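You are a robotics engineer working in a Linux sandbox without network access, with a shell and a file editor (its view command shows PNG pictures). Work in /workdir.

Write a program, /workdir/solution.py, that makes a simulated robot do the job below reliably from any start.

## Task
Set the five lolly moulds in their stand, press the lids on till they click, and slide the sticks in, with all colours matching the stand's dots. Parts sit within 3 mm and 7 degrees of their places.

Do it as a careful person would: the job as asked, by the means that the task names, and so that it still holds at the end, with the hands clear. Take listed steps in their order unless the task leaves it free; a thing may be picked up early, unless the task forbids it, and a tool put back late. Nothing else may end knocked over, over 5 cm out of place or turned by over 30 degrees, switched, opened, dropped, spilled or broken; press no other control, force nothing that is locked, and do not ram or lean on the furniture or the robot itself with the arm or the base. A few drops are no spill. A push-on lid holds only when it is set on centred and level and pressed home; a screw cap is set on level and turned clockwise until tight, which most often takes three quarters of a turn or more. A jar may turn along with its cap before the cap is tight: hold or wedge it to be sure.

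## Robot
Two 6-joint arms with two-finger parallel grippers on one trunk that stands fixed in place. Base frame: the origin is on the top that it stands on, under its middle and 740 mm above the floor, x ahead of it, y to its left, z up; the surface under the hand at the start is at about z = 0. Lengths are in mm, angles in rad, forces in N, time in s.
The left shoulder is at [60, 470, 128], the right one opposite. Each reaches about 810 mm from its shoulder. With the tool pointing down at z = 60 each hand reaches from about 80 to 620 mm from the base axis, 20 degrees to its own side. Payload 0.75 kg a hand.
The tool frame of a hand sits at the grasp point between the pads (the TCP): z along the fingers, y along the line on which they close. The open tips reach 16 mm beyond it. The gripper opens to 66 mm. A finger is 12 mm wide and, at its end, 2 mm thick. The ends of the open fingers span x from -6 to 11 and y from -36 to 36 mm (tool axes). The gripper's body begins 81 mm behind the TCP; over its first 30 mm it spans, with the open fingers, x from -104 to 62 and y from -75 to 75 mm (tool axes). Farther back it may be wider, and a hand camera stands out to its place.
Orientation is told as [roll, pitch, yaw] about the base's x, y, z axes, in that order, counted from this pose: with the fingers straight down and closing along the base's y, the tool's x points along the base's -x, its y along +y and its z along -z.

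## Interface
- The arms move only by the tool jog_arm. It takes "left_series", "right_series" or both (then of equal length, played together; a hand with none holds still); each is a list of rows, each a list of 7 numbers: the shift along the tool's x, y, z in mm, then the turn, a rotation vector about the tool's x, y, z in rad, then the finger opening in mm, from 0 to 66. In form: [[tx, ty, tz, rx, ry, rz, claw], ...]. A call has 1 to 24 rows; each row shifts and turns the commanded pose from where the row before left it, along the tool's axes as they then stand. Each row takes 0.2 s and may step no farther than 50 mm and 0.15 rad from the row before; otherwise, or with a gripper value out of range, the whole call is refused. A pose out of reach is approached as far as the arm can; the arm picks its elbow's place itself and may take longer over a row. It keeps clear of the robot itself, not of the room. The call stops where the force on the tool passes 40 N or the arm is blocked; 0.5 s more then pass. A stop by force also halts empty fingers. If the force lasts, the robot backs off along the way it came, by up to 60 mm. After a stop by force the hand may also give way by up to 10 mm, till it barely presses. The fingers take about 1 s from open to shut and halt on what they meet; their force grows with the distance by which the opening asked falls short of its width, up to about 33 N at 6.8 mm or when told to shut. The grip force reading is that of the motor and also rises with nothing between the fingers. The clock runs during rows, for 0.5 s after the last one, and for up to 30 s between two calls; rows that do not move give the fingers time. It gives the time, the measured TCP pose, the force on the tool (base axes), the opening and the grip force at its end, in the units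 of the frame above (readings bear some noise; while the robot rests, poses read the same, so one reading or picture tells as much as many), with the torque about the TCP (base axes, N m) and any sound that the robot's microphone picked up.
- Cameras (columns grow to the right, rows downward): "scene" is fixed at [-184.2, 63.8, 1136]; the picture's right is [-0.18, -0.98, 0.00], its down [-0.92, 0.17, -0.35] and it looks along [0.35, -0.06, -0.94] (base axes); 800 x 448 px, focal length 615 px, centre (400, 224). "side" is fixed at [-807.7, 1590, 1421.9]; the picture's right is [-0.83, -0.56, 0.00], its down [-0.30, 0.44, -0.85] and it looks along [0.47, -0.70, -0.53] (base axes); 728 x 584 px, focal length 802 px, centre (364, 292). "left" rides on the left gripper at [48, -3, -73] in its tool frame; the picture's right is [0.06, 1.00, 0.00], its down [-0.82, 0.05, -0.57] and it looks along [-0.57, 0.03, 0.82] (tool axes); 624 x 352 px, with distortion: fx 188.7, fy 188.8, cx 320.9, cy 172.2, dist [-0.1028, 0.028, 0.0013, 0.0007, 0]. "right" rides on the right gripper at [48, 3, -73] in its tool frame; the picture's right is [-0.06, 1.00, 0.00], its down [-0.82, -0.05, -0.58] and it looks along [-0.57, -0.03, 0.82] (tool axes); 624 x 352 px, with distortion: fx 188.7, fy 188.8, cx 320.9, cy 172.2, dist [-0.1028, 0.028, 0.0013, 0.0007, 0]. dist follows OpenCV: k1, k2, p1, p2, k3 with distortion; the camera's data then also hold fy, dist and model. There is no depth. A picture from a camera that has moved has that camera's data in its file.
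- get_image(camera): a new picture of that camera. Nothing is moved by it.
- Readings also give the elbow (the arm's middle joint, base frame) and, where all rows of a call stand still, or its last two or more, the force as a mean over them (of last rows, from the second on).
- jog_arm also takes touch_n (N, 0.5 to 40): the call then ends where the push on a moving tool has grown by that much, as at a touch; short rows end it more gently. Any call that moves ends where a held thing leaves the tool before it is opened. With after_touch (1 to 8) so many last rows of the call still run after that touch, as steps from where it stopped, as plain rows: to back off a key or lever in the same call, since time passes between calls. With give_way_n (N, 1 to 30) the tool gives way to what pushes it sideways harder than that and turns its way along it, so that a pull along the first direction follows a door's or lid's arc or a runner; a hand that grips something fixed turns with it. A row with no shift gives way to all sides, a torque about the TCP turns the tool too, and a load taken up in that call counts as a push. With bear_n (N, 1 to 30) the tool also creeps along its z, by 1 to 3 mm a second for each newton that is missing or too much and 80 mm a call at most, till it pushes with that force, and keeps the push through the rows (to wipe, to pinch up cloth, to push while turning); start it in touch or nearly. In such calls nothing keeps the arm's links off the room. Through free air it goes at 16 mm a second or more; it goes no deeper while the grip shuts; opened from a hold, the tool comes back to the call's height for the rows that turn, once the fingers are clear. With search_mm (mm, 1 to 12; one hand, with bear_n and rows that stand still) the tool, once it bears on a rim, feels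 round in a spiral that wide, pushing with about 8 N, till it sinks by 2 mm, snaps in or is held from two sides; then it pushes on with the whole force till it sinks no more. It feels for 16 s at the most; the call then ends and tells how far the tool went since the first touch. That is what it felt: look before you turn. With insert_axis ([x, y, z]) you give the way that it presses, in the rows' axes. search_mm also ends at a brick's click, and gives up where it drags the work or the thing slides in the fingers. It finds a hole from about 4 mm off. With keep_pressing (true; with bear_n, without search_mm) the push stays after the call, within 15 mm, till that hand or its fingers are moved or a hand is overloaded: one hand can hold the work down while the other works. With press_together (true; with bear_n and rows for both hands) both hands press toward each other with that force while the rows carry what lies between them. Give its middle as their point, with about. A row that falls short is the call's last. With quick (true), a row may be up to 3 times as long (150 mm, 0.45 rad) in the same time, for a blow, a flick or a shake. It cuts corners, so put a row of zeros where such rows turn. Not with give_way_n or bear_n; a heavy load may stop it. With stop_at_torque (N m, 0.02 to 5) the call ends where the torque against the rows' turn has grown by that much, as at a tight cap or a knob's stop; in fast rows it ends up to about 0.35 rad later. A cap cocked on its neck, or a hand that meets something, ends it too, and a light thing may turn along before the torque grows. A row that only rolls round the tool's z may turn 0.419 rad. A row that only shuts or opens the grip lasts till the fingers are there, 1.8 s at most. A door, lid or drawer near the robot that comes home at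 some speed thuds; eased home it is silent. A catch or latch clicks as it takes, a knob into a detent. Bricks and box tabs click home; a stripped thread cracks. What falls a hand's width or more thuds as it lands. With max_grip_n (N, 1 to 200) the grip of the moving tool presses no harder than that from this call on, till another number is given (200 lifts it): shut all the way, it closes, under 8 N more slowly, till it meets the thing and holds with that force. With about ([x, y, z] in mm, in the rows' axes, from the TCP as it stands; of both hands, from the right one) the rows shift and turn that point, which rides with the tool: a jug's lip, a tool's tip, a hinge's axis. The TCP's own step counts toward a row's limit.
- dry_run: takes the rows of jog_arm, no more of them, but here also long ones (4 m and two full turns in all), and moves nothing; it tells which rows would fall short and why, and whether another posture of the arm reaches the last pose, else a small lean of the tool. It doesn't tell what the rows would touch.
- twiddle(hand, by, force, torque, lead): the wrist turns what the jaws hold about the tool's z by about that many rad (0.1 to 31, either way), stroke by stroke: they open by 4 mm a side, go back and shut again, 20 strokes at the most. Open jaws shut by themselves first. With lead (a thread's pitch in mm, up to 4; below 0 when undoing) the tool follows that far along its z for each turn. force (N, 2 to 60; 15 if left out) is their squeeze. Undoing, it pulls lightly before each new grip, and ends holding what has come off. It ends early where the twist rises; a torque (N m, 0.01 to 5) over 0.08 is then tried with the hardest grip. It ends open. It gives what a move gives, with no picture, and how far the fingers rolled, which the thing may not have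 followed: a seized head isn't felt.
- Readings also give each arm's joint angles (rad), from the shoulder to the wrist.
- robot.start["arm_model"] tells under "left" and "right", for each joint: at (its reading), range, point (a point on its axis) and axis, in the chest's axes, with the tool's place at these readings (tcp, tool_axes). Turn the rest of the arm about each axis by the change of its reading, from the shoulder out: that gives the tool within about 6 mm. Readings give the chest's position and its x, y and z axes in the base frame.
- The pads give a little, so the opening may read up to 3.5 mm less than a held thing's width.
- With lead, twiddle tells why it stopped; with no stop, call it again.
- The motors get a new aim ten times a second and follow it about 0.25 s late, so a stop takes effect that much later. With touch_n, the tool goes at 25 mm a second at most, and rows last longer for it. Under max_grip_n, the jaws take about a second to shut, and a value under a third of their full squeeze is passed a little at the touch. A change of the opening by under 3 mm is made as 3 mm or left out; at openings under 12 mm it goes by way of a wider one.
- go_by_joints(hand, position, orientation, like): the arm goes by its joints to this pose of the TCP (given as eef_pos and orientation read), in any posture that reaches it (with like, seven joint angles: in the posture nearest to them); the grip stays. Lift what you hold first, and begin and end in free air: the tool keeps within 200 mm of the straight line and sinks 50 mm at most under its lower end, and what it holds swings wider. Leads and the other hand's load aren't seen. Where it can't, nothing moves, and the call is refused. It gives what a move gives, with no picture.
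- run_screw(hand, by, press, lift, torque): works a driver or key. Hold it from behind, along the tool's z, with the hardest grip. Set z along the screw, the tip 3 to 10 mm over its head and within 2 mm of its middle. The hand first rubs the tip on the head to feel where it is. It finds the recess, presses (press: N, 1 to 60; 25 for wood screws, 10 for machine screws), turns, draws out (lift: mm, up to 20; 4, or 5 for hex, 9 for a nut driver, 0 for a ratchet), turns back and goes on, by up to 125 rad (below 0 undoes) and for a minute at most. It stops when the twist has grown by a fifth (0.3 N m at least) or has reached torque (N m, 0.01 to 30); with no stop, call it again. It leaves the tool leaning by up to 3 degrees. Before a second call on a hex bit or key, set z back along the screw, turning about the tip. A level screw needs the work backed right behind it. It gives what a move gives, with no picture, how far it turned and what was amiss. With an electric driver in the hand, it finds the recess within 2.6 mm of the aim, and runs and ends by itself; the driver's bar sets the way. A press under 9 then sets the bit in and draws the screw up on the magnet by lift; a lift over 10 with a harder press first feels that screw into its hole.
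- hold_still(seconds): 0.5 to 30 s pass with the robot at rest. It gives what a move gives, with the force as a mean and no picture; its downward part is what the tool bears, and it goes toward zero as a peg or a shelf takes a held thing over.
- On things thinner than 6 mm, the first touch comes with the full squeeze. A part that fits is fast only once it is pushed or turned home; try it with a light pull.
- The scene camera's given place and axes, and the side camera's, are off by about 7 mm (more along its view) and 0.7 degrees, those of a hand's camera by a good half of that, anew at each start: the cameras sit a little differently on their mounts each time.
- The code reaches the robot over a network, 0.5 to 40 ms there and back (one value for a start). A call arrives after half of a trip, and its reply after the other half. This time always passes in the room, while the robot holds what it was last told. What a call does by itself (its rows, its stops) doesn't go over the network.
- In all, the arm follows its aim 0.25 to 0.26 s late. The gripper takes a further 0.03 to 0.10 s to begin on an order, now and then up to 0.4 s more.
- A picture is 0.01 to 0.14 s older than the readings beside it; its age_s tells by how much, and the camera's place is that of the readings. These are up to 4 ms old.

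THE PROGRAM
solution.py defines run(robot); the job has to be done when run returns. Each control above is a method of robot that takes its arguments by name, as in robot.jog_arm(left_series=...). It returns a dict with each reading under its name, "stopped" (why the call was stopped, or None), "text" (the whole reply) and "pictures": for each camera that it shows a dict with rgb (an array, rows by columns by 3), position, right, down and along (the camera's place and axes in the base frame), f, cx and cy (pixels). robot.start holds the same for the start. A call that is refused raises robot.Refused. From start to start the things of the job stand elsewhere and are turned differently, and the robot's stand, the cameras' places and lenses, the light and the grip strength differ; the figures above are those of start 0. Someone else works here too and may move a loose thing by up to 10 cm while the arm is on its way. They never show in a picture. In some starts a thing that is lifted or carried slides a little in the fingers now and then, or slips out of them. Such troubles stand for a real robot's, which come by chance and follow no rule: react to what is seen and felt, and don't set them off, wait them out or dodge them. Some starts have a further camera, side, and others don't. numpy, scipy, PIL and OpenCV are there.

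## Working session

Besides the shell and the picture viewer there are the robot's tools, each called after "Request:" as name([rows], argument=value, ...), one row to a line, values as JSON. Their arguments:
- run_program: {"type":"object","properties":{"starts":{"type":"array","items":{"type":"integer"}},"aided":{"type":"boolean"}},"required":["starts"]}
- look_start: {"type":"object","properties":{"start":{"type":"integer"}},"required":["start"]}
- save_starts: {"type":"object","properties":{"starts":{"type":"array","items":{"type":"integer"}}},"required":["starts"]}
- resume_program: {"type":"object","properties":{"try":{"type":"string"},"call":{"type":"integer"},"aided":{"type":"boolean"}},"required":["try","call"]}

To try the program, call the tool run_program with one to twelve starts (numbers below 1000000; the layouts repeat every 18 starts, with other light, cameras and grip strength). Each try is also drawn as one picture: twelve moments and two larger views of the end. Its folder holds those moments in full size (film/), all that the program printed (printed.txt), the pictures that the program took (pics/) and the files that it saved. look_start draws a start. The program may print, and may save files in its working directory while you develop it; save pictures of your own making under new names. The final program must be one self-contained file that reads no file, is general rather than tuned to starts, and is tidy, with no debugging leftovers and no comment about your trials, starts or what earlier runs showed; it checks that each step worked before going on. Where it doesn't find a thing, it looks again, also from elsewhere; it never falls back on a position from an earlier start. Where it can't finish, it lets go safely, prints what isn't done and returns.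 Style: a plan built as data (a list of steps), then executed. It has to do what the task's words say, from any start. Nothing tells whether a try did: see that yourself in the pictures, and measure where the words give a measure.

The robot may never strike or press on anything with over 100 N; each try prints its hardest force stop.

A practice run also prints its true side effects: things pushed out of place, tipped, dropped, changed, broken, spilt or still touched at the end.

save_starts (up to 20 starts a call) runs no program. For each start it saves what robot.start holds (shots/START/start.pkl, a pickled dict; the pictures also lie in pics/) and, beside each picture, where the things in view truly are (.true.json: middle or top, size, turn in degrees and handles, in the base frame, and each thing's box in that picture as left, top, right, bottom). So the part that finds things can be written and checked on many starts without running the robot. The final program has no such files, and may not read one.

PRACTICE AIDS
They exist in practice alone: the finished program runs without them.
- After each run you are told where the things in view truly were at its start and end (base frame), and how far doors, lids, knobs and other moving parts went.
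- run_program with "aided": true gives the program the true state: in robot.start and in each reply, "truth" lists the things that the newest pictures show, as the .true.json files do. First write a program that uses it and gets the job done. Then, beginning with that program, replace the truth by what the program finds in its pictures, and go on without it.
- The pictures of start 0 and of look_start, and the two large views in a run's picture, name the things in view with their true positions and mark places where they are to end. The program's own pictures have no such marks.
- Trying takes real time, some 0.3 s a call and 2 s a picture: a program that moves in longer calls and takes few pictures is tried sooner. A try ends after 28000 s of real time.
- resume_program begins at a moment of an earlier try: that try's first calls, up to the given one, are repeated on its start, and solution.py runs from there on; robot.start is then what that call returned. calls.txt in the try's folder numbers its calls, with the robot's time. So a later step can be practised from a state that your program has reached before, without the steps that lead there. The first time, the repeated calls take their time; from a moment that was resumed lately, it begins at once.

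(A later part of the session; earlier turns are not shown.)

```bash
cd /workdir && for f in build.py common_tail.py tail_run.py harness.py core.py ed.py fits.py; do echo "#### $f"; cat dev/$f; done; ls runs | tail -30; du -sh runs; df -h /workdir
```

```text
#### build.py
"""python3 dev/build.py [tail.py [RESUME]]: concatenate src into solution.py, with a development tail if given."""
import glob,sys
s=''.join(open(f).read() for f in sorted(glob.glob('/workdir/src/*.py')))
if len(sys.argv)>1:
    s+='\n\nimport sys; sys.path.insert(0,"/workdir/dev")\nfrom harness import *\nnp.set_printoptions(precision=3,suppress=True,linewidth=200)\n'
    s+='RESUME=%r\n'%(sys.argv[2] if len(sys.argv)>2 else None)+open('/workdir/dev/common_tail.py').read()+open(sys.argv[1]).read()
open('/workdir/solution.py','w').write(s)
#### common_tail.py
import os, time, traceback
LOG=dict(n=0,ims=[])
def draw(view,items,size=300,pad=10,behind=(),label=''):
    U=[view.outline(s,T,behind) for s,T in items]; u=np.concatenate([x[1] for x in U])
    if len(u)==0: u=np.array([[0,0],[624,352.]])
    c=(u.min(0)+u.max(0))/2; w=(u.max(0)-u.min(0)).max()+2*pad; k=size/w; A=np.array([[k,0,size/2-k*c[0]],[0,k,size/2-k*c[1]]])
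    im=cv2.warpAffine(view.raw[:,:,::-1].copy(),A,(size,size),flags=cv2.INTER_CUBIC)
    for e,u,n,w in U:
        for a,o in zip(u@A[:,:2].T+A[:,2],e.outer): cv2.circle(im,tuple(np.round(a*8).astype(int).tolist()),7,(0,255,0) if o else (255,255,0),-1,cv2.LINE_AA,3)
    cv2.putText(im,str(label),(3,size-6),0,.45,(0,0,0),3); cv2.putText(im,str(label),(3,size-6),0,.45,(0,255,255),1)
    return im
def note(*a):
    LOG.setdefault('f',open('log.txt','w')) if 'f' not in LOG else 0
    print(LOG['base']+LOG['robot'].n,*a,file=LOG['f'],flush=True)
def fmt(v): return '['+' '.join('%.1f'%x for x in v[:3])+' | '+' '.join('%.1f'%np.degrees(x) for x in v[3:])+']'
def instrument(robot,base):
    LOG['robot']=robot; LOG['base']=base; G=globals(); fit0=G['fit']
    if getattr(fit0,'wrapped',0): return
    def fit1(shape,guess,views,lee,reach,colour=None,behind=(),frame=None):
        r=fit0(shape,guess,views,lee,reach,colour,behind,frame); f=sys._getframe(1); who=f.f_code.co_name
        if who in('fit_resting','<genexpr>','<listcomp>'): who=f.f_back.f_code.co_name
        if who not in('find','<genexpr>','find_card'):
            F=guess if frame is None else frame; n=LOG['base']+LOG['robot'].n; LOG['n']+=1
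            note('fit',who,colour,'m %.2f n %d'%(r.match,r.count),fmt(to_vector(inv(F)@r.pose@inv(guess)@F)),'at',r.pose[:3,3].round(1))
            os.makedirs('fits',exist_ok=True); cv2.imwrite('fits/%04d_%03d_%s.jpg'%(n,LOG['n'],who),draw(views[-1],[(shape,r.pose)],behind=behind,label='%d %s %.2f'%(n,who,r.match)))
        return r
    fit1.wrapped=1; G['fit']=fit1
    grip0=Arm.grip
    def grip1(s,o,**k):
        r=grip0(s,o,**k); note('grip',s.side,o,k,'->',s.width,s.grip_force,s.reply['stopped']); return r
    Arm.grip=grip1
    note0=Arm.note
    def note1(s,reply):
        note0(s,reply)
        if reply.get('stopped'): note('STOP',s.side,reply['stopped'])
        for l in reply['text'].splitlines():
            if 'sound' in l or 'heard' in l: note('SOUND',l[:200])
    Arm.note=note1
    settle0=Arm.settle
    def settle1(s,T,*a,**k):
        n=LOG['robot'].n; r=settle0(s,T,*a,**k); note('settle',s.side,LOG['robot'].n-n,fmt(to_vector(inv(T)@s.tool))); return r
    Arm.settle=settle1
def ckpt(cell,tag=''):
    n=LOG['base']+LOG['robot'].n; os.makedirs('ck',exist_ok=True)
    for a in (cell.right,cell.left): a.reply=dict(a.reply,pictures={})
    dump(cell,'ck/%d.pkl'%n,globals()); note('== ckpt',tag)
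def begin(robot,resume=None):
    if not isinstance(robot,Replay): robot=Recorder(robot)
    instrument(robot,int(os.path.basename(resume)[:-4]) if resume else 0)
    return undump('/workdir/runs/'+resume,globals(),robot) if resume else Cell(robot)
#### tail_run.py
def run(robot):
    cell=begin(robot,RESUME); first=getattr(cell,'step',0); t0=time.time()
    G=globals(); rec0=recover
    def rec1(cell):
        note('TROUBLE',sys.exc_info()[1]); rec0(cell); ckpt(cell,'recovered')
    G['recover']=rec1
    for k,step in enumerate(PLAN):
        if k<first: continue
        cell.step=k
        if k>2: ckpt(cell,'%s %s t=%d'%(step.action.__name__,step.slot,time.time()-t0))
        if not carry_out(cell,step): print('NOT DONE',step.action.__name__,step.slot); return
    print('ALL DONE')
#### harness.py
"""Recording and replay of robot calls, for development."""
import pickle, cv2, numpy as np, time, sys
def pack(r):
    r=dict(r); r['pictures']={k:dict(p,rgb=cv2.imencode('.png',np.ascontiguousarray(p['rgb']),[cv2.IMWRITE_PNG_COMPRESSION,1])[1]) for k,p in (r.get('pictures') or {}).items()}; return r
def unpack(r):
    r=dict(r); r['pictures']={k:dict(p,rgb=cv2.imdecode(p['rgb'],1)) for k,p in r['pictures'].items()}; return r
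class Recorder:
    def __init__(s,robot,name='rec.pkl'):
        s.r=robot; s.Refused=robot.Refused; s.start=robot.start; s.f=open(name,'wb'); s.n=0; s.put(('start',{},pack(robot.start)))
    def put(s,x): pickle.dump(x,s.f); s.f.flush()
    def __getattr__(s,m):
        def call(**kw):
            s.n+=1
            try: r=getattr(s.r,m)(**kw)
            except s.Refused as e: s.put((m,kw,str(e))); raise
            s.put((m,kw,pack(r))); return r
        return call
def load(d):
    out=[]; f=open(d+'/rec.pkl','rb')
    while True:
        try: out.append(pickle.load(f))
        except EOFError: return out
class End(BaseException): pass
class Replay:
    class Refused(Exception): pass
    def __init__(s,d,strict=True,stop=None):
        s.log=load(d); s.start=unpack(s.log[0][2]); s.n=0; s.strict=strict; s.stop=stop
    def __getattr__(s,m):
        def call(**kw):
            s.n+=1
            if s.n>=len(s.log) or (s.stop and s.n>s.stop): raise End(f'end {s.n}')
            name,k,r=s.log[s.n]
            if name!=m: raise End(f'diverged at {s.n}: {m} instead of {name}')
            if s.strict:
                for a in kw:
                    if a.endswith('_series') and (a not in k or np.shape(kw[a])!=np.shape(k[a]) or np.abs(np.array(kw[a])-k[a]).max()>.5): raise End(f'rows differ at {s.n}')
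            if isinstance(r,str): raise s.Refused(r)
            return unpack(r)
        return call

import io, types
def dump(obj, path, G):
    """Pickle program state; classes, kinds and the robot are stored by name."""
    names={id(v):k for k,v in G.items() if isinstance(v,type) and getattr(v,'__module__',None)==G.get('__name__','builtins') or type(v).__name__ in('Kind','Rest') or k in('TRUNK','UNSEEN','OTHER_KIT')}
    class P(pickle.Pickler):
        def persistent_id(s,o):
            if isinstance(o,(Recorder,Replay)): return 'ROBOT'
            return names.get(id(o))
    P(open(path,'wb')).dump(obj)
def undump(path, G, robot):
    class U(pickle.Unpickler):
        def persistent_load(s,k): return robot if k=='ROBOT' else G[k]
    return U(open(path,'rb')).load()
#### core.py
import glob,sys,pickle,os,time
sys.path.insert(0,'/workdir/dev')
for f in sorted(glob.glob('/workdir/src/*.py')): exec(compile(open(f).read(),f,'exec'),globals())
from mont import montage
np.set_printoptions(precision=3,suppress=True,linewidth=200)
def draw(view,items,size=480,pad=10,behind=(),full=False,label=''):
    """items: list of (shape,T)"""
    U=[view.outline(s,T,behind) for s,T in items]; u=np.concatenate([x[1] for x in U]) if U else np.zeros((0,2))
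    if full or len(u)==0: k=size/352; A=np.array([[k,0,0],[0,k,0]],float); wh=(int(624*k),size)
    else: c=(u.min(0)+u.max(0))/2; w=(u.max(0)-u.min(0)).max()+2*pad; k=size/w; A=np.array([[k,0,size/2-k*c[0]],[0,k,size/2-k*c[1]]]); wh=(size,size)
    src=view.raw[:,:,::-1].copy(); edge=cv2.dilate(view.clear,np.ones((3,3),np.uint8))-view.clear; src[edge>0]=(src[edge>0]*.5+[100,0,100]).astype(np.uint8)
    im=cv2.warpAffine(src,A,wh,flags=cv2.INTER_CUBIC)
    for e,u,n,w in U:
        for a,o in zip(u@A[:,:2].T+A[:,2],e.outer): cv2.circle(im,tuple(np.round(a*8).astype(int).tolist()),7 if full else 9,(0,255,0) if o else (255,255,0),-1,cv2.LINE_AA,3)
    cv2.putText(im,str(label),(5,size-8),0,.55,(0,0,0),4); cv2.putText(im,str(label),(5,size-8),0,.55,(0,255,255),1)
    return im
class Fake: pass
def fake_arm(side,pic,T,width=66):
    a=Fake(); a.side=side; a.given_mount=a.mount=inv(T)@read_camera(pic); a.offsets=np.zeros(6); a.white=np.ones(3); a.width=width; a.read=inverse(side,T); return a
def survey(d):
    D=pickle.load(open(d+'/survey.pkl','rb')); arms={}
    for side,x in D['arms'].items():
        a=arms[side]=Fake(); a.__dict__.update(x); a.side=side; a.load=None
    V=[]
    for f in D['views']:
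        a=arms[f['side']]; a.read=f['read']; a.width=f['width']; V.append(View(dict(f['pic'],rgb=cv2.imdecode(f['pic']['rgb'],1)),a))
    D['V']=V; D['arm']=arms; D['start']=int(d.split('start')[-1]); return D
def surveys(): return sorted([os.path.dirname(f) for f in glob.glob('/workdir/runs/*/survey.pkl')],key=lambda d:int(d.split('start')[-1]))
def truth(k):
    T={}
    for f in glob.glob(f'/workdir/shots/{k%18}/pics/*.true.json'):
        for t in __import__('json').load(open(f))['things']: T[(t['name'],tuple(t['centre']))]=t
    return list(T.values())
from harness import load,unpack,undump,Replay,End
def fmt(v): return '['+' '.join('%.1f'%x for x in v[:3])+' | '+' '.join('%.1f'%np.degrees(x) for x in v[3:])+']'
def views_of(run,ck=None,base=0):
    """call number -> View, using the calibration of a checkpoint"""
    d=glob.glob('/workdir/runs/'+run+'*')[0]
    ck='/workdir/runs/'+ck if ck else sorted(glob.glob(d+'/ck/*.pkl'),key=lambda f:int(os.path.basename(f)[:-4]))[0]
    cell=undump(ck,globals(),None); out={}; width={'left':66,'right':66}
    for n,(m,k,r) in enumerate(load(d)):
        if isinstance(r,str): continue
        for s in width: width[s]=r.get(s+'_width',width[s])
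        if m=='get_image' and k['camera'] in width:
            a=getattr(cell,k['camera']); p=unpack(r)['pictures'][a.side]; a.read=inverse(a.side,read_camera(p)@inv(a.given_mount)); a.width=width[a.side]; out[base+n]=View(p,a)
    return cell,out
#### ed.py
def sub(f,a,b,n=1):
    s=open('/workdir/src/'+f+'.py').read(); assert s.count(a)>=1,(f,a); open('/workdir/src/'+f+'.py','w').write(s.replace(a,b) if n==0 else s.replace(a,b,n))
def between(f,a,b,new):
    s=open('/workdir/src/'+f+'.py').read(); i=s.index(a); j=s.index(b,i) if b else len(s); open('/workdir/src/'+f+'.py','w').write(s[:i]+new+s[j:])
#### fits.py
import sys,glob,cv2,os
sys.path.insert(0,'/workdir/dev')
from mont import montage
d=glob.glob('/workdir/runs/'+sys.argv[1]+'*')[0]; a,b=(int(sys.argv[2]),int(sys.argv[3])) if len(sys.argv)>3 else (0,99999)
F=[f for f in sorted(glob.glob(d+'/fits/*.jpg')) if a<=int(os.path.basename(f)[:4])<=b and (len(sys.argv)<5 or sys.argv[4] in f)][:20]
montage([cv2.imread(f) for f in F],min(5,len(F)) if len(F)>8 else min(4,len(F)),'/workdir/v/a.png')
007_start3
007_start4
007_start5
007_start6
007_start7
007_start8
007_start9
008_start1
009_start1
010_start1
011_start1
012_start1
013_start1
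014_start1
015_start1
016_start0
016_start2
017_start0
017_start10
017_start11
017_start2
018_start10
018_start11
018_start12
018_start13
018_start14
018_start15
018_start16
018_start2
019_start12
5.4G	runs
Filesystem      Size  Used Avail Use% Mounted on
/dev/vda        252G  7.0G   75G   9% /
```

View /workdir/start0/pics/000_scene.png

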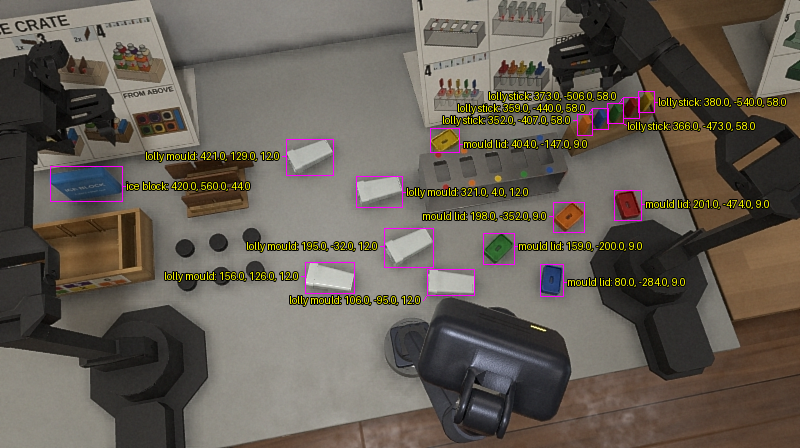

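```bash
cd /workdir && rm -f runs/018_start10/rec.pkl; ls runs/018_start2 runs/018_start2/ck; cat runs/018_start2/printed.txt; sed -n 1,140p runs/018_start2/log.txt | cut -c1-170
```

```text
runs/018_start2:
calls.txt
ck
film
film.png
fits
log.txt
pics
printed.txt
rec.pkl
solution.py

runs/018_start2/ck:
125.pkl
158.pkl
194.pkl
225.pkl
241.pkl
246.pkl
262.pkl
267.pkl
284.pkl
289.pkl
306.pkl
310.pkl
329.pkl
333.pkl
351.pkl
370.pkl
388.pkl
406.pkl
425.pkl
64.pkl
96.pkl
ALL DONE
64 == ckpt set_mould 0 t=92
66 fit locate None m 1.00 n 155 [1.1 -0.3 -0.3 | 0.1 -0.0 -0.1] at [265.1  95.7  16.8]
68 fit locate None m 1.00 n 348 [0.0 -0.0 -0.3 | -0.2 0.0 0.0] at [265.2  95.7  16.4]
70 settle left 1 [0.3 -0.1 1.2 | 0.2 -0.3 -0.0]
71 grip left 0 {'max_grip_n': 18.0} -> 38.1 15.5 None
74 fit check_hold None m 0.87 n 231 [-0.3 0.4 -0.3 | -0.1 0.1 -0.2] at [261.2  47.7 165.9]
77 fit hand_over None m 0.77 n 182 [0.8 4.0 -5.6 | -1.1 0.3 -0.5] at [267.4  50.5 164.7]
79 settle right 1 [-0.4 -0.5 1.2 | 0.0 0.3 -0.0]
80 grip right 0 {'max_grip_n': 18.0} -> 27.0 18.7 None
81 grip left 58.0 {} -> 58.0 0.0 None
86 fit check_hold None m 0.84 n 169 [0.0 -1.1 0.1 | -0.1 1.2 0.1] at [353.7 -67.4 204.5]
86 fit locate_stand None m 0.96 n 554 [1.2 -0.6 -1.2 | 0.0 -0.0 -0.1] at [ 309.  -166.5   -1.2]
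91 settle right 3 [-0.1 0.4 0.4 | 0.2 -0.3 0.0]
94 grip right 35.0 {} -> 35.0 0.0 None
96 fit locate_stand None m 0.98 n 484 [0.0 1.0 0.4 | 0.0 -0.0 0.0] at [ 309.1 -165.5   -0.7]
96 fit locate_seated None m 0.92 n 137 [0.3 -0.2 0.1 | -0.0 -0.1 -0.1] at [310.1 -65.7  98.4]
96 == ckpt set_mould 1 t=140
99 fit locate None m 0.97 n 240 [0.8 -0.1 -0.6 | 0.2 0.1 -0.0] at [143.7  68.1  15.6]
101 fit locate None m 0.95 n 487 [0.0 0.1 0.2 | -0.0 -0.0 0.0] at [143.7  68.2  15.8]
102 settle left 0 [1.2 0.2 -1.3 | 0.1 0.0 0.0]
103 grip left 0 {'max_grip_n': 18.0} -> 38.1 15.6 None
106 fit check_hold None m 0.93 n 232 [0.0 0.3 0.0 | -0.1 0.1 0.0] at [261.4  48.  165.6]
109 fit hand_over None m 0.78 n 184 [2.4 3.9 -5.5 | -0.8 -1.1 -0.5] at [268.3  49.3 164.4]
110 settle right 0 [-0.1 1.5 0.1 | -0.1 -0.4 0.2]
111 grip right 0 {'max_grip_n': 18.0} -> 27.2 15.4 None
112 grip left 58.1 {} -> 58.1 0.1 None
117 fit check_hold None m 0.84 n 165 [0.1 -1.1 0.8 | 0.6 -0.3 -0.1] at [ 354.2 -117.   204.5]
117 fit locate_stand None m 0.95 n 479 [-0.5 -0.8 0.2 | 0.0 -0.0 -0.0] at [ 308.6 -166.3   -0.5]
120 settle right 1 [0.1 -0.8 -0.6 | -0.1 -0.2 -0.2]
123 grip right 35.2 {} -> 35.2 0.1 None
125 fit locate_stand None m 0.98 n 401 [0.0 0.7 -0.0 | 0.0 -0.0 0.0] at [ 308.6 -165.6   -0.5]
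125 fit locate_seated None m 0.92 n 137 [0.2 0.6 0.1 | 0.0 -0.1 -0.1] at [ 309.2 -115.    98.6]
125 == ckpt set_mould 2 t=190
128 fit locate None m 1.00 n 188 [-0.2 -0.9 1.1 | -0.0 0.1 -0.4] at [172.  213.3  16.6]
130 fit locate None m 1.00 n 381 [-0.1 -0.2 -0.2 | -0.0 0.1 0.1] at [171.9 213.1  16.4]
132 settle left 1 [0.4 -0.7 0.1 | 0.3 0.2 -0.2]
133 grip left 0 {'max_grip_n': 18.0} -> 38.0 15.3 None
136 fit check_hold None m 0.85 n 233 [0.6 0.2 -0.1 | -0.2 0.3 0.7] at [262.4  48.5 161.6]
139 fit hand_over None m 0.81 n 185 [1.8 3.7 -5.9 | -1.1 0.2 -0.3] at [269.2  50.3 160. ]
140 settle right 0 [0.2 -0.8 -0.6 | -0.2 -0.2 -0.1]
141 grip right 0 {'max_grip_n': 18.0} -> 27.2 15.4 None
142 grip left 58.0 {} -> 58.0 0.1 None
147 fit check_hold None m 0.83 n 169 [0.7 -1.1 0.5 | 0.1 1.0 -0.3] at [ 353.3 -166.3  205.4]
147 fit locate_stand None m 0.95 n 402 [-0.7 -0.6 -0.1 | 0.0 -0.0 -0.0] at [ 307.9 -166.2   -0.6]
153 settle right 4 [0.7 -1.0 2.6 | 0.6 0.0 -0.2]
156 grip right 35.0 {} -> 34.8 0.0 None
158 fit locate_stand None m 0.98 n 341 [0.5 0.5 0.3 | 0.0 -0.0 -0.0] at [ 308.4 -165.7   -0.3]
158 fit locate_seated None m 0.93 n 136 [0.5 0.5 0.0 | -0.0 -0.0 -0.1] at [ 308.9 -165.2   98.7]
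158 == ckpt set_mould 3 t=242
161 fit locate None m 0.95 n 172 [1.1 -0.5 0.6 | 0.3 -0.1 -0.0] at [429.8  96.8  16.9]
163 fit locate None m 0.92 n 366 [0.0 0.1 0.1 | -0.0 -0.1 0.1] at [429.8  96.9  17. ]
166 settle left 2 [-0.2 -0.9 0.1 | 0.3 0.1 -0.2]
167 grip left 0 {'max_grip_n': 18.0} -> 37.8 15.4 None
171 fit check_hold None m 0.93 n 178 [-0.8 0.3 -1.9 | -0.1 -0.0 0.1] at [263.5  49.8 168.3]
174 fit hand_over None m 0.80 n 182 [0.8 3.9 -5.4 | -1.1 0.1 0.1] at [269.5  52.4 167.2]
176 settle right 1 [-0.5 -0.6 0.2 | 0.2 0.3 0.0]
177 grip right 0 {'max_grip_n': 18.0} -> 27.0 18.6 None
178 grip left 57.8 {} -> 57.9 0.1 None
183 fit check_hold None m 0.77 n 168 [0.5 -1.1 0.7 | -0.4 0.8 -0.2] at [ 353.1 -218.3  208.9]
183 fit locate_stand None m 0.96 n 344 [-1.1 -0.4 0.1 | 0.0 -0.0 -0.0] at [ 307.3 -166.    -0.2]
189 settle right 4 [0.9 -0.9 0.3 | 0.2 -0.3 0.0]
192 grip right 35.0 {} -> 35.4 0.9 None
194 fit locate_stand None m 0.99 n 274 [0.1 0.5 0.2 | 0.0 -0.0 0.1] at [ 307.4 -165.5    0. ]
194 fit locate_seated None m 0.91 n 136 [0.4 -0.6 0.0 | -0.0 -0.0 0.3] at [ 307.4 -216.1   99.1]
194 == ckpt set_mould 4 t=290
197 fit locate None m 0.93 n 188 [-0.1 -0.8 1.3 | -0.2 0.0 -0.3] at [348.4 226.8  17.5]
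199 fit locate None m 0.94 n 343 [0.0 -0.0 -0.1 | -0.1 0.0 -0.0] at [348.5 226.7  17.3]
201 settle left 1 [0.9 0.8 0.7 | -0.0 0.3 0.1]
202 grip left 0 {'max_grip_n': 18.0} -> 38.0 16.0 None
205 fit check_hold None m 0.91 n 233 [0.3 0.4 0.6 | -0.0 0.5 -0.3] at [260.7  49.3 165.2]
208 fit hand_over None m 0.79 n 180 [1.9 3.5 -5.8 | -0.7 -0.1 0.3] at [267.3  50.9 163.5]
210 settle right 1 [0.1 1.4 0.4 | -0.2 0.2 -0.1]
211 grip right 0 {'max_grip_n': 18.0} -> 27.2 15.4 None
212 grip left 58.0 {} -> 58.0 0.1 None
217 fit check_hold None m 0.77 n 168 [0.2 -1.1 0.3 | 0.4 0.7 -0.3] at [ 353.  -266.7  207.1]
217 fit locate_stand None m 0.94 n 246 [-0.6 -0.7 0.2 | 0.0 -0.0 0.0] at [ 306.8 -166.3    0.2]
220 settle right 1 [0.1 -0.0 0.6 | 0.1 0.2 -0.2]
223 grip right 35.2 {} -> 34.8 0.0 None
225 fit locate_stand None m 0.95 n 248 [0.1 0.3 0.3 | -0.0 -0.0 -0.0] at [ 306.9 -166.     0.5]
225 fit locate_seated None m 0.93 n 136 [0.3 -0.1 0.0 | 0.0 -0.0 -0.4] at [ 306.5 -266.    99.6]
225 == ckpt set_lid 0 t=336
227 fit locate red m 0.77 n 189 [-0.1 -1.8 2.0 | -0.3 -0.4 0.6] at [ 335.8 -484.6    1.1]
229 fit locate red m 0.82 n 382 [-0.1 0.2 0.5 | -0.3 -0.3 -0.2] at [ 335.7 -484.5    1.5]
230 settle right 0 [-0.2 1.0 -0.6 | 0.2 0.2 0.3]
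231 grip right 0 {'max_grip_n': 18.0} -> 51.7 19.2 None
235 fit check_hold red m 0.74 n 153 [1.1 -1.1 0.3 | 0.1 0.3 -0.1] at [305.7 -20.8 133.7]
235 fit locate_stand None m 0.98 n 58 [3.1 0.4 -1.0 | -0.0 -0.0 -0.1] at [ 310.  -165.6   -0.4]
235 fit locate_seated None m 0.86 n 128 [0.6 0.1 -0.7 | 0.0 0.1 -0.1] at [311.4 -65.5  97.8]
237 settle right 0 [-0.0 0.2 -1.7 | -0.1 -0.2 -0.2]
239 grip right 59.7 {} -> 59.7 0.0 None
241 fit locate_stand None m 1.00 n 100 [-0.4 -0.0 0.2 | 0.0 -0.0 -0.1] at [ 309.6 -165.6   -0.2]
241 fit locate_seated red m 0.80 n 194 [0.4 -0.4 0.2 | 0.0 0.0 0.2] at [311.6 -66.   94.5]
241 == ckpt press_lid 0 t=358
244 settle right 1 [0.2 0.7 -0.4 | 0.1 0.4 -0.3]
245 SOUND heard: snap
246 == ckpt set_lid 1 t=364
248 fit locate orange m 0.84 n 178 [0.5 -0.8 4.5 | -0.3 -0.4 1.1] at [ 180.8 -261.5    0.6]
250 fit locate orange m 0.89 n 362 [-0.3 0.2 -0.1 | 0.0 0.1 -0.5] at [ 180.4 -261.3    0.5]
251 settle right 0 [0.9 -0.2 -1.8 | -0.1 0.1 0.0]
252 grip right 0 {'max_grip_n': 18.0} -> 33.7 16.2 None
255 fit check_hold orange m 0.87 n 148 [0.5 -1.1 0.4 | -0.0 0.5 -0.3] at [ 355.6 -117.5  129.8]
255 fit locate_stand None m 0.99 n 149 [-0.9 -0.7 -0.6 | -0.0 -0.0 0.1] at [ 308.7 -166.3   -0.8]
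255 fit locate_seated None m 0.77 n 128 [0.1 0.7 -0.7 | 0.0 -0.0 0.2] at [ 309.2 -115.6   97.5]
258 settle right 1 [0.2 -0.4 -1.2 | 0.2 -0.1 -0.3]
260 grip right 41.7 {} -> 41.7 0.0 None
262 fit locate_stand None m 0.99 n 207 [0.2 0.8 0.9 | -0.0 -0.0 0.1] at [ 308.9 -165.5    0.1]
262 fit locate_seated orange m 0.86 n 182 [-0.5 0.1 1.0 | 0.0 -0.3 0.1] at [ 308.8 -114.8   95.6]
262 == ckpt press_lid 1 t=382
264 settle right 0 [0.2 -1.2 -1.1 | 0.2 0.1 0.2]
266 SOUND heard: snap
267 == ckpt set_lid 2 t=391
269 fit locate yellow m 0.99 n 187 [-0.3 1.3 4.6 | -0.4 -0.5 1.2] at [ 118.3 -172.6    0.9]
271 fit locate yellow m 0.99 n 382 [0.0 0.2 -0.5 | -0.2 -0.3 0.0] at [ 118.4 -172.5    0.4]
272 settle right 0 [0.5 -0.6 -1.0 | 0.1 -0.0 0.1]
273 grip right 0 {'max_grip_n': 18.0} -> 51.7 15.3 None
277 fit check_hold yellow m 0.91 n 152 [0.5 -1.1 0.2 | 0.1 0.8 -0.2] at [ 313.6 -120.   131.4]
277 fit locate_stand None m 1.00 n 78 [0.4 -0.1 -0.2 | 0.0 0.0 0.0] at [ 309.3 -165.6   -0.1]
277 fit locate_seated None m 0.91 n 128 [0.7 0.7 -0.6 | -0.0 -0.0 -0.1] at [ 309.9 -164.9   98.2]
280 settle right 1 [0.2 -0.2 0.5 | -0.2 0.1 0.4]
282 grip right 59.7 {} -> 59.7 0.1 None
284 fit locate_stand None m 1.00 n 194 [-0.9 -0.1 0.0 | -0.0 0.0 -0.1] at [ 308.4 -165.7   -0.1]
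284 fit locate_seated yellow m 0.89 n 193 [0.3 -0.3 0.8 | 0.0 0.1 0.5] at [ 309.4 -165.3   95.2]
284 == ckpt press_lid 2 t=416
286 settle right 0 [-0.5 -0.5 -1.8 | -0.0 -0.1 0.3]
288 SOUND heard: snap
289 == ckpt set_lid 3 t=424
291 fit locate green m 0.89 n 189 [0.5 -1.8 4.6 | 0.1 -0.1 -1.7] at [183.9 -68.5  -0.5]
293 fit locate green m 0.92 n 381 [-0.2 -0.0 0.2 | 0.1 -0.1 -0.0] at [183.7 -68.5  -0.3]
294 settle right 0 [0.5 0.2 -0.0 | -0.0 -0.2 0.3]
295 grip right 0 {'max_grip_n': 18.0} -> 51.7 15.7 None
298 fit check_hold green m 0.92 n 149 [0.1 -1.1 0.0 | 0.2 0.5 -0.2] at [ 309.8 -172.1  137.2]
298 fit locate_stand None m 1.00 n 123 [0.3 0.4 0.4 | -0.0 0.0 0.0] at [ 308.6 -165.3    0.2]
298 fit locate_seated None m 0.89 n 128 [0.6 -0.3 -0.6 | 0.0 0.0 0.4] at [ 308.9 -215.7   98.7]
302 settle right 2 [-0.3 -0.2 0.4 | -0.3 -0.2 -0.2]
304 grip right 59.7 {} -> 59.7 0.0 None
306 fit locate_stand None m 0.98 n 232 [-0.6 -0.4 -0.3 | -0.0 0.0 -0.0] at [ 308.1 -165.8   -0. ]
306 fit locate_seated green m 0.82 n 194 [0.3 0.6 0.6 | 0.1 0.1 0.3] at [ 308.6 -215.5   95. ]
306 == ckpt press_lid 3 t=444
308 settle right 0 [1.2 0.5 -0.2 | -0.3 0.2 0.4]
309 SOUND heard: snap
```

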